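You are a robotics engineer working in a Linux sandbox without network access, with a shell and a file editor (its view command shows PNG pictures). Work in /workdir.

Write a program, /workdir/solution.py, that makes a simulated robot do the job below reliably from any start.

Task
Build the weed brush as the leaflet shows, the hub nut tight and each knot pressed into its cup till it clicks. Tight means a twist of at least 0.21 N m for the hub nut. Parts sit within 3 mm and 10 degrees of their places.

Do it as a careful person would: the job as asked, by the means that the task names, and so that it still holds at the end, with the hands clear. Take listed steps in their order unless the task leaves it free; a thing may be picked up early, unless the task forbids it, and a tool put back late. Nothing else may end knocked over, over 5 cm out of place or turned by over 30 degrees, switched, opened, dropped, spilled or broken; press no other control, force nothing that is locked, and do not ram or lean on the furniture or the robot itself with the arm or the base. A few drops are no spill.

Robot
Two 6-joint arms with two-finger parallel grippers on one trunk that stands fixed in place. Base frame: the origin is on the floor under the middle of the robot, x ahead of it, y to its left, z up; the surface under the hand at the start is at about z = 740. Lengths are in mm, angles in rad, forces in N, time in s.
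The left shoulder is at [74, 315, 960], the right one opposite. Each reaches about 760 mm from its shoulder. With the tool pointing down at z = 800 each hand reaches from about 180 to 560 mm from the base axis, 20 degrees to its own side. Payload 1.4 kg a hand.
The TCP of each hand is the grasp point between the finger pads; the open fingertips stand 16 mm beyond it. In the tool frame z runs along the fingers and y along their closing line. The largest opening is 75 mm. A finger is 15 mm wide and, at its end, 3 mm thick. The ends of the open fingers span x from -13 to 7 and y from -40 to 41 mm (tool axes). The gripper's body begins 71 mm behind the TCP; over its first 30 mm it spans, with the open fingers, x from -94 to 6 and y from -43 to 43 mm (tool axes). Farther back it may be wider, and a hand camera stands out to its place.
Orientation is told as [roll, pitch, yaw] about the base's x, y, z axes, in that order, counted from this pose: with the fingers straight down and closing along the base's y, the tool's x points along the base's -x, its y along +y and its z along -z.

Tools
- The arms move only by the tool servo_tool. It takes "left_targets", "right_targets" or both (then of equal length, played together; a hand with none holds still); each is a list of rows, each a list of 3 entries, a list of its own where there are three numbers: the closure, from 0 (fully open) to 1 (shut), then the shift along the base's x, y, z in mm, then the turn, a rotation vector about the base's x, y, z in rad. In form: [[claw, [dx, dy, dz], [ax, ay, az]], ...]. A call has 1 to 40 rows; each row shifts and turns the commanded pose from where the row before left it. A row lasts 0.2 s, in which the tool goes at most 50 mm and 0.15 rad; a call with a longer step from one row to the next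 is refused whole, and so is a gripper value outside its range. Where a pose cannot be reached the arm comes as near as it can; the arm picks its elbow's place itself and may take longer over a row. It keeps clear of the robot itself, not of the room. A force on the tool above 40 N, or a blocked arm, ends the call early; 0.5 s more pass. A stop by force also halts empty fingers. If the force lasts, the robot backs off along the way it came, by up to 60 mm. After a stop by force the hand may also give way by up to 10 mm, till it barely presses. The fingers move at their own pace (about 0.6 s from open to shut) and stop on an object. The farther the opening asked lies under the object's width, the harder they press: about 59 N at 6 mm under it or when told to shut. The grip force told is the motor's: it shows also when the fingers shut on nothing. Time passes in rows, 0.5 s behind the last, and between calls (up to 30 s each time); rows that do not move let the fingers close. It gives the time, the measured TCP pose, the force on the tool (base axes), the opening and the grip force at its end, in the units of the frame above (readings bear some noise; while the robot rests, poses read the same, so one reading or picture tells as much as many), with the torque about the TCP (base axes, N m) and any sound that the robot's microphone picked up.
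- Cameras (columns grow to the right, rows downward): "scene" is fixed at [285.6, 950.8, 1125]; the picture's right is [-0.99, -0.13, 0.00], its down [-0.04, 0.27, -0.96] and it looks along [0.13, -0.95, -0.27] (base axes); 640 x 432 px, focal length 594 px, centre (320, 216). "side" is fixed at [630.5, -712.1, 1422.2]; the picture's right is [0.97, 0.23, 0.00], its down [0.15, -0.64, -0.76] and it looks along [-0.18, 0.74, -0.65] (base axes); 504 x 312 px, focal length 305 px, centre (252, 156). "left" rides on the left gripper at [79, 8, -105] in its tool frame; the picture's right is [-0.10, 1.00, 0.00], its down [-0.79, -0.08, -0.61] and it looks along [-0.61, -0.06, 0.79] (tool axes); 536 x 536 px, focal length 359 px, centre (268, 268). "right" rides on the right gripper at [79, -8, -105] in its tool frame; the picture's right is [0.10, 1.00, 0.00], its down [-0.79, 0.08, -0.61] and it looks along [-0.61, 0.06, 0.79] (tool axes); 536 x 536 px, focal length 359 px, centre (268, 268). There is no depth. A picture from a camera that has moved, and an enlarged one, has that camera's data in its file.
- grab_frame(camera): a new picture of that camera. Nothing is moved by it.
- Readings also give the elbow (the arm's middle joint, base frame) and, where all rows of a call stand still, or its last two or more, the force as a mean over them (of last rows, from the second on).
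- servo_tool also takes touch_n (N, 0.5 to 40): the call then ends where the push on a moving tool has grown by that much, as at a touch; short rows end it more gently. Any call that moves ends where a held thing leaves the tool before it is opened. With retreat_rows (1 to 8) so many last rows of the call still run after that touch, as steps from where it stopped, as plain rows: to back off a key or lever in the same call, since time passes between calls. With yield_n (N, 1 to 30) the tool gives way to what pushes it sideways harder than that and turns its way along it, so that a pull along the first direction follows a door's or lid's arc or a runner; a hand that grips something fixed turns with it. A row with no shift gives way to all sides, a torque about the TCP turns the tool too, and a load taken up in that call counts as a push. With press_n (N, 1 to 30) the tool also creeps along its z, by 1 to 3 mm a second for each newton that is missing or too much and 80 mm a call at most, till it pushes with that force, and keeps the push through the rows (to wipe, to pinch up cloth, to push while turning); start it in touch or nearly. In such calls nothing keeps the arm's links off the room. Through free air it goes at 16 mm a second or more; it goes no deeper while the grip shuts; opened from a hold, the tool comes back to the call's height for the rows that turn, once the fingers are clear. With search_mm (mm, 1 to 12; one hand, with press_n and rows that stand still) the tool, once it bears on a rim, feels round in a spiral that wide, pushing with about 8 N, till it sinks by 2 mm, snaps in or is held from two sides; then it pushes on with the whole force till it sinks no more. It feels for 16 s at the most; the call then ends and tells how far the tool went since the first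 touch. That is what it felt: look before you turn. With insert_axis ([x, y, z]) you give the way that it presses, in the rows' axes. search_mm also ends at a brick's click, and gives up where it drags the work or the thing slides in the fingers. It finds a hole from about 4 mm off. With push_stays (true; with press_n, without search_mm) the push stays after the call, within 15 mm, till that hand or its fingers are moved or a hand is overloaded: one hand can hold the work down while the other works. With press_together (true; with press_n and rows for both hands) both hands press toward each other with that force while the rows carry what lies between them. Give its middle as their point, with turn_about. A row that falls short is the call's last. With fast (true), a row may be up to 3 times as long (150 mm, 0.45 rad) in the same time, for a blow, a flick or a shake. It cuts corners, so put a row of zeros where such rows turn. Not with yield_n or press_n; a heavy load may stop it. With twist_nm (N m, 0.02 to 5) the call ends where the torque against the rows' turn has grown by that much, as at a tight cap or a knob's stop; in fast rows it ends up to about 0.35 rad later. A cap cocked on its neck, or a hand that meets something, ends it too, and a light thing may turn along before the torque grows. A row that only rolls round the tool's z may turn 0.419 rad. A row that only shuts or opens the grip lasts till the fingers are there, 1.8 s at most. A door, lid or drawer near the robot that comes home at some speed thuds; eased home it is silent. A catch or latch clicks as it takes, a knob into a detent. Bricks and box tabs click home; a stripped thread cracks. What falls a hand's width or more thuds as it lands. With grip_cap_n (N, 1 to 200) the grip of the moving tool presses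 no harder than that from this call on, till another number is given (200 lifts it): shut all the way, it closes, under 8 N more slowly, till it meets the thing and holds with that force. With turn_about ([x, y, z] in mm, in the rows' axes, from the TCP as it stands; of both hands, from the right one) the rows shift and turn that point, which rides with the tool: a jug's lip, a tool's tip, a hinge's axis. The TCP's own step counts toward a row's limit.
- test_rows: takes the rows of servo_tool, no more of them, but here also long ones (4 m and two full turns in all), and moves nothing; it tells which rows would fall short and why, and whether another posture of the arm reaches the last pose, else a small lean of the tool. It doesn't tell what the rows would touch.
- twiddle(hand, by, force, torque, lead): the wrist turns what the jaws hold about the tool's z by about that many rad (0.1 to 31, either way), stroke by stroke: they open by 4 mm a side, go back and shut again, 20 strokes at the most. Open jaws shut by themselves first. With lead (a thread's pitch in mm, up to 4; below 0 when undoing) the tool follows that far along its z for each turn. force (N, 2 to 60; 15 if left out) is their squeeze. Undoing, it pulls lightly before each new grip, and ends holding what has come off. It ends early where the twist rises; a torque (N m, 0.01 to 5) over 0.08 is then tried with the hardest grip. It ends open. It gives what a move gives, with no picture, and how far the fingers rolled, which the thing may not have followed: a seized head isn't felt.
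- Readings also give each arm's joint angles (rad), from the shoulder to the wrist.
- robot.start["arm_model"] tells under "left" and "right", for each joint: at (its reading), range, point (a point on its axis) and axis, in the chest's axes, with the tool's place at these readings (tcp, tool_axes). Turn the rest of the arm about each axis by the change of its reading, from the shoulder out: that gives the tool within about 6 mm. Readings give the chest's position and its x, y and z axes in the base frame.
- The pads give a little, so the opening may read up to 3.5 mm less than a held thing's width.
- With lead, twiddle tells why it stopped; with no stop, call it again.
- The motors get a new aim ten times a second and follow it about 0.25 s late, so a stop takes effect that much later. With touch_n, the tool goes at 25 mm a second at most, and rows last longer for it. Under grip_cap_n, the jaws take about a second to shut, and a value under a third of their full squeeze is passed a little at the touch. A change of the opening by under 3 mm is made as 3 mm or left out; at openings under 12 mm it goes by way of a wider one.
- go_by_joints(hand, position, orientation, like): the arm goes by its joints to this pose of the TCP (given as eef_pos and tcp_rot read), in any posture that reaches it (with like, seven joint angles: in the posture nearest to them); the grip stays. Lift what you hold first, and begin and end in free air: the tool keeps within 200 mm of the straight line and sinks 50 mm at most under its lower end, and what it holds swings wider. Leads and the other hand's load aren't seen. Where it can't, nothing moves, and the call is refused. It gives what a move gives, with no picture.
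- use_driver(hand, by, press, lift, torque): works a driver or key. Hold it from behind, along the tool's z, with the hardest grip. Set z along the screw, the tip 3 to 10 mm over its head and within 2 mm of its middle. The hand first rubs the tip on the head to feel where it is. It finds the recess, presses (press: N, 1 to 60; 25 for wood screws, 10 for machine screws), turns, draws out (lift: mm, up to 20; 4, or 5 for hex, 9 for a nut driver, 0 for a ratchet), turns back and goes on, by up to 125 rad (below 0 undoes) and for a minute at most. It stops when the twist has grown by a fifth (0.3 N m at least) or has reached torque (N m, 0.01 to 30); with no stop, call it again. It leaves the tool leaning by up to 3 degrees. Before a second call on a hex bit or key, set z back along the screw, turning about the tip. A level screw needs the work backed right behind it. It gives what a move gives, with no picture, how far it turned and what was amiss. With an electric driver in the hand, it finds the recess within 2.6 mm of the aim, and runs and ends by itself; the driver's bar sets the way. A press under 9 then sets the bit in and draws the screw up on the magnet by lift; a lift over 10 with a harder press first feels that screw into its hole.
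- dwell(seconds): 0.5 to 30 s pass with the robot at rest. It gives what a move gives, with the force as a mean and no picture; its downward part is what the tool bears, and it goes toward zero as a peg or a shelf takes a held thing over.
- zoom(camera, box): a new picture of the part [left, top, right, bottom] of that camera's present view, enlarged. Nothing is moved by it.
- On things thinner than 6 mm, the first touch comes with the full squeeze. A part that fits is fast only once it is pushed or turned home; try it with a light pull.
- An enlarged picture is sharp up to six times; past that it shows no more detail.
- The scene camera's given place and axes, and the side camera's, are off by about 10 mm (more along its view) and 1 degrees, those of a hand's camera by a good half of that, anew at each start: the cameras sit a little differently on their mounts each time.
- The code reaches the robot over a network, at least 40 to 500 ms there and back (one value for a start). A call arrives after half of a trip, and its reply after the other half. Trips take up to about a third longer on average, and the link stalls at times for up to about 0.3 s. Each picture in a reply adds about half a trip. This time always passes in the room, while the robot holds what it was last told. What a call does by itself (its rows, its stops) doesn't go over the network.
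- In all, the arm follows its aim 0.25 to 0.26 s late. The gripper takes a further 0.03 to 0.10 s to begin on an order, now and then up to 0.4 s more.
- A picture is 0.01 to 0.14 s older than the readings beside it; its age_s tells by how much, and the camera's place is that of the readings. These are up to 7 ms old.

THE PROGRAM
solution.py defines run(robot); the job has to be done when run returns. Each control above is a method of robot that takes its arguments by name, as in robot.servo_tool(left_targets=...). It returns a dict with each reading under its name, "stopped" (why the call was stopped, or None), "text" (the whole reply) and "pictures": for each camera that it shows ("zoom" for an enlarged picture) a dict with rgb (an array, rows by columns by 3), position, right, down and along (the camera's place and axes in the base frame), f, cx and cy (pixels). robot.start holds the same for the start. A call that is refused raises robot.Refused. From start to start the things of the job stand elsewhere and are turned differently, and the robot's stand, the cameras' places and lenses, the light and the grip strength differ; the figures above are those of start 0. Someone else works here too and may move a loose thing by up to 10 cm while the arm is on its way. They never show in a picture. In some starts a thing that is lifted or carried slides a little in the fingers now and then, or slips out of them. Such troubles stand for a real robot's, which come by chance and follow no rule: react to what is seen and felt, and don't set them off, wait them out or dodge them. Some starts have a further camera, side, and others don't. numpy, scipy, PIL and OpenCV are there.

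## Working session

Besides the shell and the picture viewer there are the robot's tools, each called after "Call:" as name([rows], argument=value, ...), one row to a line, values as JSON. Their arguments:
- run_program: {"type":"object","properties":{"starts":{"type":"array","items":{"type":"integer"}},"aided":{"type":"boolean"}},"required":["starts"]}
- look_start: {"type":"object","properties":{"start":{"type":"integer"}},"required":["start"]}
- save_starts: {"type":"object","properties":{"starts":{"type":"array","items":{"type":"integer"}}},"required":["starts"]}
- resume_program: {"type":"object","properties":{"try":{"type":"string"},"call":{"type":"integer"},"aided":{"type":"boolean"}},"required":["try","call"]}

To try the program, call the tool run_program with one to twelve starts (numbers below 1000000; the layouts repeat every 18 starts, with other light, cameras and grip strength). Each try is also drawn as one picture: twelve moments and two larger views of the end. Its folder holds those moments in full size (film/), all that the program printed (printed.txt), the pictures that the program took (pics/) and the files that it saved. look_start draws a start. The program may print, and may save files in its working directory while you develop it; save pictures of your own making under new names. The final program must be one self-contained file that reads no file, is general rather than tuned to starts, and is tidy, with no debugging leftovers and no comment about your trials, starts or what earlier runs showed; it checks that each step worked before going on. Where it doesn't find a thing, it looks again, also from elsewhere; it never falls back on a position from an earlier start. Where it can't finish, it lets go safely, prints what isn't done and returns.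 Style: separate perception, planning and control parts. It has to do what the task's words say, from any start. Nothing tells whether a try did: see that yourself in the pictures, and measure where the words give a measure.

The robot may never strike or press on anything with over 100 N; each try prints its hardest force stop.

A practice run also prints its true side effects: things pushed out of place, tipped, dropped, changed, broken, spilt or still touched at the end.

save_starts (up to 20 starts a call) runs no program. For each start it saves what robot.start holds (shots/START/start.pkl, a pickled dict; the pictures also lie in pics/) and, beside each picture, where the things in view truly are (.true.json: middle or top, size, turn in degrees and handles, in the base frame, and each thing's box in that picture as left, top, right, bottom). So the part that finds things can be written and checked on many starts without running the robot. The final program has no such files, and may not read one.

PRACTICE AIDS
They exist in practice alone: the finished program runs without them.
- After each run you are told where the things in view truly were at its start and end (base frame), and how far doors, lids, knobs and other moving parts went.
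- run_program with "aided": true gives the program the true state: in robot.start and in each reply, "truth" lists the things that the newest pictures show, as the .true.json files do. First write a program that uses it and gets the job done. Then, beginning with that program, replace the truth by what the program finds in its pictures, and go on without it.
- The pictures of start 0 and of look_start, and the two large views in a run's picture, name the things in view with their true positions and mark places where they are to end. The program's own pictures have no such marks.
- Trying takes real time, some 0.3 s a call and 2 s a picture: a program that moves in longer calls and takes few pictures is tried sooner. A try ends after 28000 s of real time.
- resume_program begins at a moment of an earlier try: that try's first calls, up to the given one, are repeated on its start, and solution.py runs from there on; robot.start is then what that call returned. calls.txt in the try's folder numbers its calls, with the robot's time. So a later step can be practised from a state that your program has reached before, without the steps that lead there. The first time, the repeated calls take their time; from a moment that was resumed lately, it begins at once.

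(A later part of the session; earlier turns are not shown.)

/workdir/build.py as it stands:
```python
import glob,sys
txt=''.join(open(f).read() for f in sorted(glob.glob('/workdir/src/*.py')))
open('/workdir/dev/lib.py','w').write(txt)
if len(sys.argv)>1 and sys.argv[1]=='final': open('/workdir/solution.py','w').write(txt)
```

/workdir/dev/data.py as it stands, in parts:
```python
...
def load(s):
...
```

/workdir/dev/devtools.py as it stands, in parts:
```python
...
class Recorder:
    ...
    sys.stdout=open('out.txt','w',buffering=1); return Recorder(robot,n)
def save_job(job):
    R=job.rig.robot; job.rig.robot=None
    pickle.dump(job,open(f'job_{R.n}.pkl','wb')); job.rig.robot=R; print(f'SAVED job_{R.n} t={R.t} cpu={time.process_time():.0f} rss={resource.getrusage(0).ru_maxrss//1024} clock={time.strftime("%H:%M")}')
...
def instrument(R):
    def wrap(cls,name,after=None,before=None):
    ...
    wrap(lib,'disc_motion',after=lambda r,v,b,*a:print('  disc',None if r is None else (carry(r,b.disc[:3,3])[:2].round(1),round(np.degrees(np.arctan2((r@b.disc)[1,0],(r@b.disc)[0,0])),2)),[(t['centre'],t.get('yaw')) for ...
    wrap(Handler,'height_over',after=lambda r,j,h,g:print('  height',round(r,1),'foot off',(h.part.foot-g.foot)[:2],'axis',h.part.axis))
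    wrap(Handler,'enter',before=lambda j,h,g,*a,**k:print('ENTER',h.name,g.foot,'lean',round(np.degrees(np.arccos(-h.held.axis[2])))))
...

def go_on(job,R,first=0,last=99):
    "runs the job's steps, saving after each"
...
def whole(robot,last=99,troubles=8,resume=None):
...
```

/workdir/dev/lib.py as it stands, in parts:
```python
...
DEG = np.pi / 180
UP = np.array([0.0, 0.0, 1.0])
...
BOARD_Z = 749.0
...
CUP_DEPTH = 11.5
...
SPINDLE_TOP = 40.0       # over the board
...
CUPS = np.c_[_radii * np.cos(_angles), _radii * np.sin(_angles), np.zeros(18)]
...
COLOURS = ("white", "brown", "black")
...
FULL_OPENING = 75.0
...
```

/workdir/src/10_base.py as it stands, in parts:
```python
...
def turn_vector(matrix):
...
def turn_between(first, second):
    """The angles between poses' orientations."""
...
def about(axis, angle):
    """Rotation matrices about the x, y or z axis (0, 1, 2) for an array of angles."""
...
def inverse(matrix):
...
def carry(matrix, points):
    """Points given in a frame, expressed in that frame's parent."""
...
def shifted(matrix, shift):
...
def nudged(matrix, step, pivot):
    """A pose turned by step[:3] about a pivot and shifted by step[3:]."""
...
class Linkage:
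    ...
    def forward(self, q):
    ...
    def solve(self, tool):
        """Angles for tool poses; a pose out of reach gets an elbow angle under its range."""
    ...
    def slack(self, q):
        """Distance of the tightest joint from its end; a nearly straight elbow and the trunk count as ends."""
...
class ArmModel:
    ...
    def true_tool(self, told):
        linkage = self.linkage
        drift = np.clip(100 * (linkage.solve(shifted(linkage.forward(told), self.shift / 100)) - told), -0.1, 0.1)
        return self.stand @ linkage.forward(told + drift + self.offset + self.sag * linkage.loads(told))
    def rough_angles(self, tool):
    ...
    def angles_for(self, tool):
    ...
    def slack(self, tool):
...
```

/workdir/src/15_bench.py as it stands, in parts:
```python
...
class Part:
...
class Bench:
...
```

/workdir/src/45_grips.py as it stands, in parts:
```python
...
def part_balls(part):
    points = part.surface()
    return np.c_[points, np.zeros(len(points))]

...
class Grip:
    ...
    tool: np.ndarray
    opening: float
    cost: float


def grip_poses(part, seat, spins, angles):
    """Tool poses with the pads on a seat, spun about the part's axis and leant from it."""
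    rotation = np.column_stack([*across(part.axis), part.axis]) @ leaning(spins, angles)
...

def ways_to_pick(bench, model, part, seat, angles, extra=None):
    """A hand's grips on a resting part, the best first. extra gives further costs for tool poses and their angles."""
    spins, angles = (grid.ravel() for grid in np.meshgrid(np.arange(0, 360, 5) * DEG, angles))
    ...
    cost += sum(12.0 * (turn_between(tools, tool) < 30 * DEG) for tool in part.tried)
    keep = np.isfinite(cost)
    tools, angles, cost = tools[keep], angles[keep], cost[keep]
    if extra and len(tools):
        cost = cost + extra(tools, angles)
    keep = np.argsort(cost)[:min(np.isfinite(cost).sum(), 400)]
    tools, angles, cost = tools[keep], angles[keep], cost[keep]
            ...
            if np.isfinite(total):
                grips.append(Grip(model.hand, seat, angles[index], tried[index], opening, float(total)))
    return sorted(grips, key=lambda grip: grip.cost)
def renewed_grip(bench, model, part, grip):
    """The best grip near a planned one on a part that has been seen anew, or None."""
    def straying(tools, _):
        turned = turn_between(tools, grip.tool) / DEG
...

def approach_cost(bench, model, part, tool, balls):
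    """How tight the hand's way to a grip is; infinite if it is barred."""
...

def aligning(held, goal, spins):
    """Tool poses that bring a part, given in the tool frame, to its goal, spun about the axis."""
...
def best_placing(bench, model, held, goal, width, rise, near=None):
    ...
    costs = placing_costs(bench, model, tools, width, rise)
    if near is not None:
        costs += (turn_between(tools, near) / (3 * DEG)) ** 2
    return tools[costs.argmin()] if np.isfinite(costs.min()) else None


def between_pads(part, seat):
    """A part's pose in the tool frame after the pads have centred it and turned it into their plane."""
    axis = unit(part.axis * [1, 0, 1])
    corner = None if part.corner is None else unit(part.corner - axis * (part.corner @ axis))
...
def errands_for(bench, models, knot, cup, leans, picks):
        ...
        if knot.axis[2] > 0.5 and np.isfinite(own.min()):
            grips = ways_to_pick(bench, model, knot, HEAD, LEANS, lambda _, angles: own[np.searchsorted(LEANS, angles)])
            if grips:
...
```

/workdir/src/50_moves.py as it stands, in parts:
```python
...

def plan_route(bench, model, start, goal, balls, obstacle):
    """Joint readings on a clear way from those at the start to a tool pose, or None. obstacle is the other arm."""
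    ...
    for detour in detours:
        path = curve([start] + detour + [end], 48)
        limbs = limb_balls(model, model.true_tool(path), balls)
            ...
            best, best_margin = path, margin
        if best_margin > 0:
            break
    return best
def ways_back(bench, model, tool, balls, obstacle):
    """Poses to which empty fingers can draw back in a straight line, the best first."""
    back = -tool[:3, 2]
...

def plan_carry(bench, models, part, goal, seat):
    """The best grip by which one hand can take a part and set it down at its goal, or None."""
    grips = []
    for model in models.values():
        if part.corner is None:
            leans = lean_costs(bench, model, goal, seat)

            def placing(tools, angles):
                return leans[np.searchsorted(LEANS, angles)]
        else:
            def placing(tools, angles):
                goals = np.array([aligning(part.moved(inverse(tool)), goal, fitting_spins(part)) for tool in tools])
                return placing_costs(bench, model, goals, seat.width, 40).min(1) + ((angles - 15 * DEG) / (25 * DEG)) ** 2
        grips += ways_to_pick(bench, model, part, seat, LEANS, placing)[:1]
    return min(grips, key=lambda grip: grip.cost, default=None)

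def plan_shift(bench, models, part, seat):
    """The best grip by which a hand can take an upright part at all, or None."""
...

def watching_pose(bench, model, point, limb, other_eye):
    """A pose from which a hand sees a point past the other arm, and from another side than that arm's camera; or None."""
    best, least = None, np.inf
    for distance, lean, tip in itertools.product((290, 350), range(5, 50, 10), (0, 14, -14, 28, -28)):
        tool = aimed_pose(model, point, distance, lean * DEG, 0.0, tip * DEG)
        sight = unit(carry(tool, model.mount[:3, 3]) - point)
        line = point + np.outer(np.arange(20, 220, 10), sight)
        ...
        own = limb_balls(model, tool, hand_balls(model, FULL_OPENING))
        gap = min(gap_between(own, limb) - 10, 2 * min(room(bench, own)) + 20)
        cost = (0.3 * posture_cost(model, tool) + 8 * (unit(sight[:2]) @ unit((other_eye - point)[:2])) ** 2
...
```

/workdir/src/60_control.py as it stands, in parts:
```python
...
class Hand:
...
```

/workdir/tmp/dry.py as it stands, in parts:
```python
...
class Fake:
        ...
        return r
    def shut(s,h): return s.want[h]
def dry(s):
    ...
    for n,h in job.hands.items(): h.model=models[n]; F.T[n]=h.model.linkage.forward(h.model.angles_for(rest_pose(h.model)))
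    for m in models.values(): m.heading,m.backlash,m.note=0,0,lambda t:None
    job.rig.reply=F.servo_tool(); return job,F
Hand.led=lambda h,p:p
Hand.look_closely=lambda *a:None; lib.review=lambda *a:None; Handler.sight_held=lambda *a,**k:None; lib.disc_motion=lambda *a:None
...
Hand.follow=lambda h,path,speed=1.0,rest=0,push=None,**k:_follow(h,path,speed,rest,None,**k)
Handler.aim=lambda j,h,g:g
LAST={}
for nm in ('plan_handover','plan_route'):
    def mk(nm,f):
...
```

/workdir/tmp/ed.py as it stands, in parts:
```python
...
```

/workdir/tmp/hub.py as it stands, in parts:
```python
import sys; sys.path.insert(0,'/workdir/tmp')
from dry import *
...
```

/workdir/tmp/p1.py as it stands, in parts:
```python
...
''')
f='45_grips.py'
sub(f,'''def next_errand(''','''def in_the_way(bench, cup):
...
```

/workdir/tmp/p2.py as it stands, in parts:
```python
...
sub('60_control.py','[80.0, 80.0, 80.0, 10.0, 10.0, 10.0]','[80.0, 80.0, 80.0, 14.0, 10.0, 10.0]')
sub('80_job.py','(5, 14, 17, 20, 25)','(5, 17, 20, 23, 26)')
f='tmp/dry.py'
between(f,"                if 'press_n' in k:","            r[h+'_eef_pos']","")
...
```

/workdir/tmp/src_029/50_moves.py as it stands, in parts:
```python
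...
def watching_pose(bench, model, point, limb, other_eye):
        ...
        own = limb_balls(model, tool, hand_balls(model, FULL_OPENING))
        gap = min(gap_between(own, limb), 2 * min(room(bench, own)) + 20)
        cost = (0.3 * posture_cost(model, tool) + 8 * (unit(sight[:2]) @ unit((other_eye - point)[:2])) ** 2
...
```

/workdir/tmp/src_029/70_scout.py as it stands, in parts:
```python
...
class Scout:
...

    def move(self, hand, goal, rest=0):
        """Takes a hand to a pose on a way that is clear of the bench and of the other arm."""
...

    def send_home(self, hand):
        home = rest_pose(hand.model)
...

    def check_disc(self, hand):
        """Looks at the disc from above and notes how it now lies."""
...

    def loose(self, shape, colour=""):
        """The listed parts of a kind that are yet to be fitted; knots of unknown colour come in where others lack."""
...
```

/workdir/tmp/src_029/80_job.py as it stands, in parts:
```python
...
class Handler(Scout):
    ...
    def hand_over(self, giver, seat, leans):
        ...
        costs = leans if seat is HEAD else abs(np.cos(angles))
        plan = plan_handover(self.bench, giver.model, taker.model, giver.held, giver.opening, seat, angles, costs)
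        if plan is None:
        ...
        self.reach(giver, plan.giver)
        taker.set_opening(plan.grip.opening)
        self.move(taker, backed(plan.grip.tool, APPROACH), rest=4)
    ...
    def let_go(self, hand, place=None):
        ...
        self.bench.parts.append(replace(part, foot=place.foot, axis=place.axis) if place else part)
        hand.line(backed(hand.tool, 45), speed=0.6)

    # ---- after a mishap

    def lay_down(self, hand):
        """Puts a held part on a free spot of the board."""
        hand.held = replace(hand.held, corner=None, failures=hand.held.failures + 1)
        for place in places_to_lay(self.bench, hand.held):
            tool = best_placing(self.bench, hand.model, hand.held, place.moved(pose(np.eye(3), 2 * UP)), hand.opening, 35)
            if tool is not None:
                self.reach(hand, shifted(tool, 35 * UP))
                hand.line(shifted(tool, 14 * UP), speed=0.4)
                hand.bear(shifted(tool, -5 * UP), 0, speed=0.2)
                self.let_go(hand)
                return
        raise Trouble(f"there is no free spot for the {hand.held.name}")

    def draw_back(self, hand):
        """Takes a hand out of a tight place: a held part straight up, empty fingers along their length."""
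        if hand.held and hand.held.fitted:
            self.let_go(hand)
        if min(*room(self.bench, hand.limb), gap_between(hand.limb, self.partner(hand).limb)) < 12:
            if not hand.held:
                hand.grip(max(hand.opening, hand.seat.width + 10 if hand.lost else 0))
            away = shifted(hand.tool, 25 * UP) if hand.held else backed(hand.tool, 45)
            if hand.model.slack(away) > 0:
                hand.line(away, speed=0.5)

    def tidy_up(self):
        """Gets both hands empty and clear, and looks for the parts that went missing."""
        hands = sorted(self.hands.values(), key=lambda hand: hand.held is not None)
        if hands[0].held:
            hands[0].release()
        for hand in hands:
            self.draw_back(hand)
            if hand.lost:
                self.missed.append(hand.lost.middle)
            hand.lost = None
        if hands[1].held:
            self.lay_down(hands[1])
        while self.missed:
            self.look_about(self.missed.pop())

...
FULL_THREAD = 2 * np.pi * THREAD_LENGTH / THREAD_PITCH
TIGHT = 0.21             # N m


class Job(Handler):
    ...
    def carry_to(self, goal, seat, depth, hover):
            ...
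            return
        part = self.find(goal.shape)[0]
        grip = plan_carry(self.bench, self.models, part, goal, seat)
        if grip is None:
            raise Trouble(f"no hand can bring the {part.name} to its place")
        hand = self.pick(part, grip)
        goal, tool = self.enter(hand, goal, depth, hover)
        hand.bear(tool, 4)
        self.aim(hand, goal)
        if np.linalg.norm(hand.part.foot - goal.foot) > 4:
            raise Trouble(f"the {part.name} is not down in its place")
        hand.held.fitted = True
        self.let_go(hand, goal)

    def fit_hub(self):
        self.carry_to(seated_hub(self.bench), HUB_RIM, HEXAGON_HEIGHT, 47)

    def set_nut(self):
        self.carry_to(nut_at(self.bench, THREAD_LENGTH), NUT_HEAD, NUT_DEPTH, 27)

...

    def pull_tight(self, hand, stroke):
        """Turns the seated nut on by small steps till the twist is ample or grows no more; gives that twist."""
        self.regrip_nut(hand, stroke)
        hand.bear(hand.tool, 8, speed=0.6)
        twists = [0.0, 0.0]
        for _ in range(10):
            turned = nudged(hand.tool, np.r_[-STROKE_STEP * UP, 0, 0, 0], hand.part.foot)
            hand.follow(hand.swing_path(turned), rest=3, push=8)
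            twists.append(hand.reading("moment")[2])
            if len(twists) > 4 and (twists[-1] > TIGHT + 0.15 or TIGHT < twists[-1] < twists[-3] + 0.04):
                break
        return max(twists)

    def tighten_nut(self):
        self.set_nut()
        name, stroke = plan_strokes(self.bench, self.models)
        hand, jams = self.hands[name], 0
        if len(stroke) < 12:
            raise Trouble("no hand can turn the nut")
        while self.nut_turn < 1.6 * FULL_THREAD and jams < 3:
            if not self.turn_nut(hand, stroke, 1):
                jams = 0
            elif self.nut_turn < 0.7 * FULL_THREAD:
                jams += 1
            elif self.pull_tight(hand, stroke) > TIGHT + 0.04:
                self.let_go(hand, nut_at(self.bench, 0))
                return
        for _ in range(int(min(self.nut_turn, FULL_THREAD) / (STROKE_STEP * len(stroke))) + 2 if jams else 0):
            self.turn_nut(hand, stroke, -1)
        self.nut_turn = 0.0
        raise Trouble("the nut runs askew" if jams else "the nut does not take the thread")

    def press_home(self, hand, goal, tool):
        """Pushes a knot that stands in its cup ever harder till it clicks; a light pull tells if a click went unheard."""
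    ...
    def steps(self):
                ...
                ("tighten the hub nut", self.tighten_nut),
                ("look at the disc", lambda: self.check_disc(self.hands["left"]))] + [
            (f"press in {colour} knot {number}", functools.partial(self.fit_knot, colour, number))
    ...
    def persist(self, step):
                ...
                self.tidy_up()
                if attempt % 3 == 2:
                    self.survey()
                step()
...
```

```bash
cd /workdir && cat > tmp/e.py <<'E'
import sys; sys.path.insert(0,'/workdir/tmp')
from ed import *
sub('45_grips.py','''    points = part.surface()
    return np.c_''','''    points = np.r_[part.surface(), [part.foot]]
    return np.c_''')
sub('45_grips.py','''    opening: float
    cost: float


def grip_poses''','''    opening: float
    cost: float
    onward: callable = None    # the cost of what follows the grip, for tool poses and their angles


def grip_poses''')
sub('45_grips.py','''def ways_to_pick(bench, model, part, seat, angles, extra=None):
    """A hand's grips on a resting part, the best first. extra gives further costs for tool poses and their angles."""''',
'''def ways_to_pick(bench, model, part, seat, angles, onward=None, near=None):
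    """A hand's grips on a resting part, the best first. near is a tool pose to keep to."""''')
sub('45_grips.py','''    keep = np.isfinite(cost)
    tools, angles, cost = tools[keep], angles[keep], cost[keep]
    if extra and len(tools):
        cost = cost + extra(tools, angles)
''','''    if near is not None:
        turned = turn_between(tools, near) / DEG
        cost += np.where(turned < 33, (turned / 12) ** 2, np.inf)
    keep = np.isfinite(cost)
    tools, angles, cost = tools[keep], angles[keep], cost[keep]
    if onward and len(tools):
        cost = cost + onward(tools, angles)
''')
sub('45_grips.py','opening, float(total)))','opening, float(total), onward))')
between('45_grips.py','    def straying(tools','def approach_cost','''    return next(iter(ways_to_pick(bench, model, part, grip.seat, [grip.angle], grip.onward, grip.tool)), None)


''')
sub('45_grips.py','lambda _, angles: own[np.searchsorted(LEANS, angles)])','by_lean(own))')
sub('45_grips.py','''def aligning(held''','''def by_lean(costs):
    """The onward cost of grips from a table of the leans' costs."""
    return lambda _, angles: costs[np.searchsorted(LEANS, angles)]


def aligning(held''')
between('50_moves.py','def plan_carry','def plan_shift','''def plan_carry(bench, models, part, goal, seat):
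    """The best grip by which one hand can take a part and set it down at its goal, or None."""
    def by_hexagon(model, tools, angles):
        goals = np.array([aligning(part.moved(inverse(tool)), goal, fitting_spins(part)) for tool in tools])
        return placing_costs(bench, model, goals, seat.width, 40).min(1) + ((angles - 15 * DEG) / (25 * DEG)) ** 2

    grips = []
    for model in models.values():
        onward = by_lean(lean_costs(bench, model, goal, seat)) if part.corner is None else functools.partial(by_hexagon, model)
        grips += ways_to_pick(bench, model, part, seat, LEANS, onward)
    return min(grips, key=lambda grip: grip.cost, default=None)


''')
sub('50_moves.py','''def watching_pose(''','''def plan_laying(bench, model, held, width):
    """The best tool pose for putting a held part down on a free spot, or None."""
    held = replace(held, corner=None)
    best, least = None, np.inf
    for count, place in enumerate(places_to_lay(bench, held)):
        tools = shifted(aligning(held, place, fitting_spins(held)), 2 * UP)
        costs = placing_costs(bench, model, tools, width, 35) + 0.01 * count + 0.01 * shortfall(place.foot[0], 360)
        if costs.min() < least:
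            best, least = tools[costs.argmin()], costs.min()
        if least < 0.01 * count:
            break
    return best


def watching_pose(''')
sub('50_moves.py','''    """Poses to which empty fingers can draw back in a straight line, the best first."""''','''    """Poses to which a hand can draw back in a straight line, the best first."""''')
# ---- scout
between('70_scout.py','    def move(self','    def send_home','''    def draw_back(self, hand):
        """Takes a hand out of a tight place: a held part straight up if that can be, else the roomiest way."""
        obstacle, tool = self.partner(hand).limb, hand.tool
        if min(*room(self.bench, hand.limb), gap_between(hand.limb, obstacle), 150 * hand.model.slack(tool)) > 12:
            return
        ways = list(ways_back(self.bench, hand.model, tool, hand.balls, obstacle)[:8])
        if hand.held:
            ways.insert(0, shifted(tool, max(25, BOARD_Z + SPINDLE_TOP + 8 - hand.part.foot[2]) * UP))
        for way in ways:
            if hand.model.slack(way) > -3 * DEG and hand.may_pass(way):
                hand.line(way, speed=0.5)
                return

    def move(self, hand, goal, rest=0):
        """Takes a hand to a pose on a way that is clear of the bench and of the other arm."""
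        for _ in range(3):
            path = plan_route(self.bench, hand.model, hand.angles, goal, hand.balls, self.partner(hand).limb)
            if path is not None:
                hand.follow(path, rest=rest)
                return
            self.draw_back(hand)
        raise Trouble(f"the {hand.name} hand finds no clear way")

''')
between('70_scout.py','    def check_disc','    def loose','''    def check_disc(self):
        """Looks at the disc from above and notes how it now lies."""
        middle = self.bench.disc[:3, 3]
        for roll, hand in itertools.product((0, 40), self.hands.values()):
            tool = viewing_pose(hand.model, middle, 280, roll * DEG)
            if tool is None:
                continue
            hand.set_opening(FULL_OPENING)
            self.reach(hand, tool, rest=4)
            view = hand.look_closely(middle, 135)
            turned = copy.copy(self.bench)
            turned.move_disc(disc_turn(view, self.bench))
            motion = disc_motion(view, turned, [], 7)
            if motion is not None:
                self.bench.move_disc(motion @ turned.disc @ inverse(self.bench.disc))
                return

''')
open('/workdir/src/30_parts.py','a').write('''

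def disc_turn(view, bench):
    """The turn of the disc about its middle that best explains where a picture shows empty cups and fitted knots."""
    middle, angles = bench.disc[:3, 3], np.arange(-180, 180) * DEG
    pixels = view.project(level_grid(middle, 130, 1.0))
    visible = (view.inside(pixels) & (sample(view.own_hand(3), pixels) == 0)).astype(np.float32)
    response, share = ring_response(sample(view.logs(0.5)[..., 1], pixels), visible, 1.0)
    response = cv2.dilate(np.clip(response, 0, 0.4) * (share > 0.7), np.ones((5, 5)))
    places = (carry(bench.disc, CUPS) - middle) @ about(2, -angles)
    free = [cup for colour in COLOURS for cup in bench.free_cups(colour)]
    score = 2.5 * sample(response, places[..., :2] + 130)[:, free].sum(1) - 0.3 * abs(angles)
    cues = [Cues(view, middle)]
    for cup in sorted(set(range(len(CUPS))) - set(free)):
        feet = middle + places[:, cup] - CUP_DEPTH * UP
        total, most = evidence("knot", feet, np.tile(UP, (len(feet), 1)), cues, 3.0, CUP_DEPTH + 1)
        score += 2 * total / (most + 0.5)
    return nudged(np.eye(4), np.r_[angles[score.argmax()] * UP, 0, 0, 0], middle)
''')
# ---- job
between('80_job.py','        plan = plan_handover(','        taker.set_opening(plan.grip.opening)','''        plans = handovers(self.bench, giver.model, taker.model, giver.held, giver.opening, seat, angles, costs)
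        for plan in itertools.islice(plans, 6):
            self.reach(giver, plan.giver)
            if taker.may_pass(*(backed(plan.grip.tool, distance) for distance in (APPROACH, 30, 0, -5))):
                break
        else:
            raise Trouble("the hands find no way to meet")
''')
between('80_job.py','    def lay_down','    def tidy_up','''    def lay_down(self, hand):
        """Puts a held part on a free spot of the board."""
        tool = plan_laying(self.bench, hand.model, hand.held, hand.opening)
        if tool is None:
            raise Trouble(f"there is no free spot for the {hand.held.name}")
        hand.held = replace(hand.held, failures=hand.held.failures + 1, tried=())
        self.reach(hand, shifted(tool, 35 * UP))
        hand.line(shifted(tool, 14 * UP), speed=0.4)
        hand.bear(shifted(tool, -5 * UP), 0, speed=0.2)
        self.let_go(hand)

''')
sub('80_job.py','''        for hand in hands:
            self.draw_back(hand)
            if hand.lost:
                self.missed.append(hand.lost.middle)
            hand.lost = None
''','''        for hand in hands:
            if hand.held and hand.held.fitted:
                self.let_go(hand)
            if hand.lost:
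                self.missed.append(hand.lost.middle)
                hand.lost = None
                hand.grip(hand.seat.width + 10)
            self.draw_back(hand)
''')
sub('80_job.py','''        hand.line(backed(hand.tool, 45), speed=0.6)

    # ---- after''','''        hand.line(backed(hand.tool, 45), speed=0.6, may_stop="as far")

    # ---- after''')
between('80_job.py','        part = self.find(goal.shape)[0]','        hand.held.fitted = True\n        self.let_go(hand, goal)\n\n    def fit_hub','''        part = self.find(goal.shape)[0]
        grip = plan_carry(self.bench, self.models, part, goal, seat)
        if grip is None or grip.cost > AWKWARD:
            shift = plan_shift(self.bench, self.models, part, seat)
            if shift and (grip is None or shift.cost < grip.cost - AWKWARD / 2):
                self.lay_down(self.pick(part, shift))
                part = self.find(goal.shape)[0]
                grip = plan_carry(self.bench, self.models, part, goal, seat)
        if grip is None:
            raise Trouble(f"no hand can bring the {part.name} to its place")
        hand = self.pick(part, grip)
        goal, tool = self.enter(hand, goal, depth, hover)
        hand.bear(tool, 4)
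        felt = self.height_over(hand, goal)
        self.aim(hand, goal)
        if felt > 3 or self.height_over(hand, goal) > 5:
            raise Trouble(f"the {part.name} is not down in its place")
''')
sub('80_job.py','''TIGHT = 0.21             # N m
''','''TIGHT = 0.21             # N m
AWKWARD = 14.0           # the cost of a grip from which on a part is rather moved to a better spot first
''')
between('80_job.py','    def pull_tight','    def press_home','''    def pull_tight(self, hand, stroke):
        """Aims the seated nut ever again a little beyond where it stands; gives the twist that it has borne twice."""
        self.regrip_nut(hand, stroke)
        start, foot = hand.tool, hand.part.foot
        hand.bear(start, 8, speed=0.6)
        twists = [0.0, 0.0]
        while len(twists) < 12 and sorted(twists)[-2] < TIGHT + 0.14:
            angle = turn_vector(hand.tool[:3, :3] @ start[:3, :3].T)[2] - 5 * DEG
            hand.follow(hand.model.angles_for(nudged(start, np.r_[angle * UP, 0, 0, 0], foot)[None]), rest=3, push=8)
            twists.append(hand.reading("moment")[2])
        return sorted(twists)[-2]

    def tighten_nut(self):
        self.set_nut()
        name, stroke = plan_strokes(self.bench, self.models)
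        hand, stops = self.hands[name], 0
        if len(stroke) < 20:
            raise Trouble("no hand can turn the nut")
        while self.nut_turn < 1.6 * FULL_THREAD and stops < 3:
            stops = stops + 1 if self.turn_nut(hand, stroke, 1) else 0
            if stops and self.nut_turn > 0.7 * FULL_THREAD and self.pull_tight(hand, stroke) > TIGHT + 0.07:
                self.let_go(hand, nut_at(self.bench, 0))
                return
        if stops and self.nut_turn > 0.7 * FULL_THREAD:
            raise Trouble("the nut does not get tight")
        for _ in range(int(self.nut_turn / (STROKE_STEP * len(stroke))) + 2 if stops else 0):
            self.turn_nut(hand, stroke, -1)
        self.nut_turn = 0.0
        raise Trouble("the nut runs askew" if stops else "the nut does not take the thread")

''')
sub('80_job.py','''("look at the disc", lambda: self.check_disc(self.hands["left"]))''','''("look at the disc", self.check_disc)''')
sub('80_job.py','''                if attempt % 3 == 2:
''','''                if attempt:
                    self.check_disc()
                if attempt % 3 == 2:
''')
sub('tmp/dry.py',"('plan_handover','plan_route')","('plan_route',)")
sub('tmp/dry.py',"    def shut(s,h)","    def test_rows(s,**k): return {'text':''}\n    def shut(s,h)")
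sub('tmp/dry.py',"Handler.aim=lambda","lib.disc_turn=lambda *a:np.eye(4)\n_ld=Handler.lay_down\ndef ld(j,h): print('  LAY',h.held.name); _ld(j,h); j.bench.parts[-1].foot[2]=j.bench.level(j.bench.parts[-1].foot)\nHandler.lay_down=ld\nHandler.aim=lambda")
E
python3 tmp/e.py && python3 build.py && (./py tmp/dry.py 18 19 20 21 22 23 24 25 26 > tmp/dry1.txt 2>&1 & ./py tmp/dry.py 27 28 29 30 31 32 33 34 35 > tmp/dry2.txt 2>&1; wait; cat tmp/dry1.txt tmp/dry2.txt | cut -c1-300)
```

```text
18 sim 1189 calls 492 cpu 26 left [[], [], []] []
19 sim 904 calls 373 cpu 25 left [[2, 3], [12, 14], [11, 13]] [('white', 'the left hand did not get hold of the white knot', ['fit_knot']), ('white', 'the left hand did not get hold of the white knot', ['fit_knot']), ('brown', 'the left hand did not get hold of the brown knot', ['fit_knot']), ('brow
20 sim 1219 calls 502 cpu 31 left [[], [], []] []
21 sim 1161 calls 490 cpu 25 left [[], [], [13]] [('black', 'the left hand did not get hold of the black knot', ['fit_knot'])]
22 sim 1235 calls 496 cpu 34 left [[], [], []] [('hub', 'the left hand finds no place to watch from', ['carry_to', 'enter', 'enter'])]
23 sim 1089 calls 448 cpu 33 left [[], [12], [11, 13]] [('brown', 'the left hand did not get hold of the brown knot', ['fit_knot']), ('black', 'the left hand did not get hold of the black knot', ['fit_knot']), ('black', 'the left hand did not get hold of the black knot', ['fit_knot'])]
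24 sim 1169 calls 479 cpu 33 left [[], [12], []] [('brown', 'the right hand did not get hold of the brown knot', ['fit_knot'])]
25 sim 1212 calls 510 cpu 31 left [[], [], []] []
26 sim 1224 calls 496 cpu 35 left [[3], [], []] []
27 sim 1207 calls 505 cpu 34 left [[3], [], []] [('white', 'the left hand finds no clear way', ['fit_knot', 'hand_over', 'reach', 'send_home'])]
28 sim 1257 calls 531 cpu 22 left [[], [], []] []
29 sim 976 calls 405 cpu 25 left [[3], [12, 14], [13]] [('white', 'the right hand did not get hold of the white knot', ['fit_knot']), ('brown', 'the right hand did not get hold of the brown knot', ['fit_knot']), ('brown', 'the right hand did not get hold of the brown knot', ['fit_knot']), ('black', 
30 sim 1264 calls 532 cpu 32 left [[], [], []] []
31 sim 1262 calls 523 cpu 28 left [[], [], []] []
32 sim 1155 calls 475 cpu 29 left [[], [], []] []
33 sim 1107 calls 454 cpu 31 left [[], [12, 14], [13]] [('brown', 'the right hand did not get hold of the brown knot', ['fit_knot']), ('brown', 'the right hand did not get hold of the brown knot', ['fit_knot']), ('black', 'the right hand did not get hold of the black knot', ['fit_knot'])]
  LAY hub
34 sim 1223 calls 513 cpu 17 left [[], [8, 10], [9]] [('brown', 'the brown knot does not go into its place', ['fit_knot', 'enter']), ('brown', 'the right hand did not get hold of the brown knot', ['fit_knot']), ('black', 'the right hand did not get hold of the black knot', ['fit_knot'])]
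35 sim 1113 calls 453 cpu 29 left [[3], [10], []] [('white', 'the left hand did not get hold of the white knot', ['fit_knot']), ('brown', 'the right hand did not get hold of the brown knot', ['fit_knot'])]
```

```bash
cd /workdir && cat > tmp/dbg.py <<'E'
from dry import *
_ci=Handler.close_in
def ci(j,h,p,g):
    j.slide_round(h,g.tool)
    if h.off(g.tool)>2: print('off',h.off(g.tool).round(1),g.tool[:3,3].round(),(h.angles/DEG).round(),(h.model.rough_angles(g.tool)/DEG).round(),'shift',h.model.shift,'cost',g.cost)
    return _ci(j,h,p,g)
Handler.close_in=ci
job,F=dry(int(sys.argv[1]))
for name,step in [('hub',job.fit_hub),('nut',job.set_nut),('tight',job.tighten_nut)]+[(c,lambda c=c,n=n:job.fit_knot(c,n+1)) for c in COLOURS for n in range(6)]:
    try: step()
    except Trouble as e: print(e); traceback.print_exc(limit=-2); break
E
PYTHONPATH=tmp ./py tmp/dbg.py 19 2>&1 | tail; cat py
```

```text
Traceback (most recent call last):
  File "/workdir/tmp/dbg.py", line 1, in <module>
    from dry import *
  File "/workdir/tmp/dry.py", line 3, in <module>
    from data import *
  File "/workdir/dev/data.py", line 2, in <module>
    from devtools import *
  File "/workdir/dev/devtools.py", line 4, in <module>
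    import numpy as np, cv2
ModuleNotFoundError: No module named 'cv2'
#!/bin/bash
cd /workdir; PYTHONPATH=/workdir/dev:/workdir:$PYTHONPATH exec python3 "$@"
```

```bash
cd /workdir && ./py tmp/dbg.py 19 2>&1 | tail
```

```text
Traceback (most recent call last):
  File "/workdir/dev/lib.py", line 2662, in fit_knot
    holder = self.pick(errand.knot, errand.grip)
  File "/workdir/dev/lib.py", line 2402, in pick
    raise Trouble(f"the {hand.name} hand did not get hold of the {part.name}")
lib.Trouble: the left hand did not get hold of the white knot
off 16.2 [575. 274. 767.] [  1.  63.  55.  58.  -3. -94.] [  1.  61.  61.  54.  -3. -95.] shift [18.12  4.71 -9.83] cost 0.929135712867557
the left hand did not get hold of the white knot
```

```bash
cd /workdir && python3 - <<'E'
import sys; sys.path.insert(0,'/workdir/tmp')
from ed import *
sub('10_base.py','np.clip(100 * (linkage.solve(shifted(linkage.forward(told), self.shift / 100)) - told), -0.1, 0.1)','100 * (linkage.solve(shifted(linkage.forward(told), self.shift / 100)) - told)')
E
python3 build.py; cat > tmp/dryall.sh <<'E'
#!/bin/bash
cd /workdir; ./py tmp/dry.py 18 19 20 21 22 23 24 25 26 > tmp/dry1.txt 2>&1 & ./py tmp/dry.py 27 28 29 30 31 32 33 34 35 > tmp/dry2.txt 2>&1; wait; cat tmp/dry1.txt tmp/dry2.txt | cut -c1-300
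E
chmod +x tmp/dryall.sh; tmp/dryall.sh
```

```text
18 sim 1187 calls 492 cpu 29 left [[], [], []] []
19 sim 1140 calls 466 cpu 31 left [[], [], []] []
20 sim 1219 calls 502 cpu 38 left [[], [], []] []
21 sim 1201 calls 505 cpu 30 left [[], [], []] []
22 sim 1235 calls 496 cpu 43 left [[], [], []] [('hub', 'the left hand finds no place to watch from', ['carry_to', 'enter', 'enter'])]
23 sim 1235 calls 503 cpu 43 left [[], [], []] []
24 sim 1211 calls 493 cpu 41 left [[], [], []] []
25 sim 1212 calls 510 cpu 40 left [[], [], []] []
26 sim 1224 calls 496 cpu 44 left [[3], [], []] []
27 sim 1207 calls 505 cpu 37 left [[3], [], []] [('white', 'the left hand finds no clear way', ['fit_knot', 'hand_over', 'reach', 'send_home'])]
28 sim 1257 calls 531 cpu 26 left [[], [], []] []
29 sim 1146 calls 467 cpu 33 left [[], [], []] []
30 sim 1265 calls 532 cpu 40 left [[], [], []] []
31 sim 1262 calls 523 cpu 35 left [[], [], []] []
32 sim 1155 calls 475 cpu 37 left [[], [], []] []
33 sim 1229 calls 502 cpu 41 left [[], [], []] []
  LAY hub
34 sim 1242 calls 527 cpu 23 left [[], [], []] []
35 sim 1173 calls 475 cpu 37 left [[], [], []] []
```

```bash
cd /workdir && STOP=1 ./py tmp/dry.py 27 2>&1 | tail -1; cat > tmp/dbg2.py <<'E'
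from devtools import *
bench,models,H,LAST=pickle.load(open('tmp/fail.pkl','rb'))
b,m,start,goal,balls,obst=LAST['plan_route']
end,home=m.angles_for(goal),m.angles_for(rest_pose(m)); outs,ins=ways_out(m,start),ways_out(m,end)
print(m.true_tool(start).round(2),(start/DEG).round(),(end/DEG).round())
for d in ([],[outs[0],ins[0]],[outs[1]]*2+[ins[1]]*2,[outs[2]]*2+[ins[2]]*2,[outs[4]]*2+[ins[4]]*2):
    path=curve([start]+d+[end],48); limbs=limb_balls(m,m.true_tool(path),balls)
    g=np.array([*gaps_to(b,limbs),[gap_between(l[::2],obst)-10 for l in limbs],m.linkage.slack(path)/DEG]); print(g[:,0].round(),g.min(1).round(1),g.argmin(1))
E
./py tmp/dbg2.py
```

```text
AttributeError: Can't get local object 'dry.<locals>.<lambda>'Traceback (most recent call last):
  File "/workdir/tmp/dbg2.py", line 2, in <module>
    bench,models,H,LAST=pickle.load(open('tmp/fail.pkl','rb'))
                        ~~~~~~~~~~~^^^^^^^^^^^^^^^^^^^^^^^^^^^
EOFError: Ran out of input
```

```bash
cd /workdir && sed -i 's/for m in models.values(): m.heading,m.backlash,m.note=0,0,lambda t:None/for m in models.values(): m.heading,m.backlash=0,0/; s/^Hand.led=lambda h,p:p/Hand.led=lambda h,p:p; ArmModel.note=lambda m,t:None/' tmp/dry.py && STOP=1 ./py tmp/dry.py 27 2>&1 | tail -1; ./py tmp/dbg2.py
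```

```text
lib.Trouble: the left hand finds no clear way
[[  0.72   0.09   0.69 329.33]
 [  0.67  -0.34  -0.66 -40.29]
 [  0.17   0.94  -0.31 900.76]
 [  0.     0.     0.     1.  ]] [-65.  22. 149. -63. -19.  92.] [ 25.   3. 101.  76.   0.   0.]
[25. 25. 24. 23.  9.] [25.  25.  24.  -2.5  8.5] [ 0  0  0 15  0]
[25. 25. 24. 23.  9.] [25.  25.  24.  -6.9  8.5] [ 0  0  0 17  0]
[25. 25. 24. 23.  9.] [ 25.   25.   24.  -26.5   8.5] [ 0  0  0 13  0]
[25. 25. 24. 23.  9.] [ 25.   25.   24.  -26.    8.5] [ 0  0  0 13  0]
[25. 25. 24. 23.  9.] [25.  25.  24.  21.6 -3.6] [ 0  0  0  4 10]
```

```bash
cd /workdir && python3 - <<'E'
import sys; sys.path.insert(0,'/workdir/tmp')
from ed import *
between('50_moves.py','def plan_route','        path = curve(','''def detours(model, start, end):
    """Corners for curves between two sets of joint readings: first the usual ones, then some by chance."""
    outs, ins, home = ways_out(model, start), ways_out(model, end), model.angles_for(rest_pose(model))
    yield []
    for first, last, count, middle in ((0, 0, 1, 0), (1, 1, 1, 0), (1, 1, 2, 0), (2, 2, 2, 0), (1, 2, 2, 0), (2, 1, 2, 0),
                                       (3, 3, 2, 0), (1, 1, 3, 0), (4, 4, 2, 0), (1, 1, 3, 2), (2, 2, 2, 3), (4, 4, 2, 3)):
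        yield [outs[first]] * count + [home] * middle + [ins[last]] * count
    random = np.random.default_rng(0)
    for _ in range(100):
        yield [random.choice(ways + [angles]) + random.normal(0, 12 * DEG, 6) for ways, angles in ((outs, start), (ins, end))
               for _ in range(2)]


def plan_route(bench, model, start, goal, balls, obstacle):
    """Joint readings on a clear way from those at the start to a tool pose, or None. obstacle is the other arm."""
    end = model.angles_for(goal)
    best, best_margin = None, -np.inf
    for count, detour in enumerate(detours(model, start, end)):
''')
sub('50_moves.py','''        if best_margin > 0:
''','''        if best_margin > (0 if count < 12 else -8):
''')
sub('50_moves.py','''limb) - 10, 2 * min(room(bench, own)) + 20)''','''limb), 2 * min(room(bench, own)) + 20)''')
E
python3 build.py; ./py tmp/dry.py 27 22
```

```text
27 sim 1258 calls 523 cpu 45 left [[], [], []] []
22 sim 1250 calls 502 cpu 43 left [[], [], []] []
```

```bash
cd /workdir && grep -h -B2 "slipped" runs/029_start*/out.txt | cut -c1-330 | head -12; grep -h "^!!!" runs/029_start{41,43,51}/out.txt | cut -c1-170
```

```text
ENTER left [456.02  30.37 758.5 ] lean 5
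    #91 t=182.3  l[13] p=[341.6, 75.4, 848.2] F=[-1.5, 1.0, -0.7] Mz=0.02 w=0.0  stopped in row 5 (left hand): the held thing left the tool; the commanded pose is now the measured one 
!!! the hub slipped out of the left hand ['fit_hub', 'carry_to', 'enter', 'reach', 'move', 'follow', 'play']
Trouble: the hub slipped out of the left hand.
!!! the left hand cannot bring the hub to its place ['whole', 'go_on', 'persist', 'fit_hub', 'carry_to', 'enter', 'placing']
!!! the left hand cannot bring the hub to its place ['whole', 'go_on', 'persist', 'fit_hub', 'carry_to', 'enter', 'placing']
!!! the left hand cannot bring the hub to its place ['whole', 'go_on', 'persist', 'fit_hub', 'carry_to', 'enter', 'placing']
!!! the hub cannot be taken as planned ['whole', 'go_on', 'persist', 'fit_hub', 'carry_to', 'pick', 'inspect']
!!! the hub slipped out of the left hand ['fit_hub', 'carry_to', 'enter', 'reach', 'move', 'follow', 'play']
```

```bash
cd /workdir && python3 - <<'E'
import sys; sys.path.insert(0,'/workdir/tmp')
from ed import *
sub('50_moves.py','''    for distance, lean, tip in itertools.product((290, 350), range(5, 50, 10), (0, 14, -14, 28, -28)):
        tool = aimed_pose(model, point, distance, lean * DEG, 0.0, tip * DEG)
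''','''    for roll, distance, lean, tip in itertools.product((0, 50, -50), (290, 350), range(5, 50, 10), (0, 14, -14, 28, -28)):
        if roll and best is not None:
            break
        tool = aimed_pose(model, point, distance, lean * DEG, roll * DEG, tip * DEG)
''')
sub('dev/devtools.py',"        save_job(job)\n    job.leave()","        if k in (6,12,18,21) and DISCS: job.check_disc()\n        save_job(job)\n    job.leave()")
sub('dev/devtools.py',"def go_on(","DISCS=True\ndef go_on(")
sub('dev/devtools.py',"    wrap(Handler,'height_over'","""    wrap(lib,'disc_turn',after=lambda r,v,b:(print('  DISC_TURN',round(np.degrees(np.arctan2(r[1,0],r[0,0])))),pickle.dump((v,b),open(f'disc_{R.n}.pkl','wb'))))
    wrap(Handler,'lay_down',before=lambda j,h:print('LAY',h.name,h.held.name))
    wrap(Hand,'may_pass',after=lambda r,*a:r or print('  REFUSED WAY'))
    wrap(Job,'pull_tight',after=lambda r,j,*a:print('TIGHT',r,round(j.nut_turn/DEG)))
    wrap(Handler,'height_over'""")
E
python3 build.py; cat > solution.py <<'E'
import sys; sys.path.insert(0,'/workdir/dev')
from devtools import *
def run(robot): whole(robot,troubles=12)
E
./py tmp/dry.py 22
```

```text
22 sim 1250 calls 502 cpu 40 left [[], [], []] []
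```

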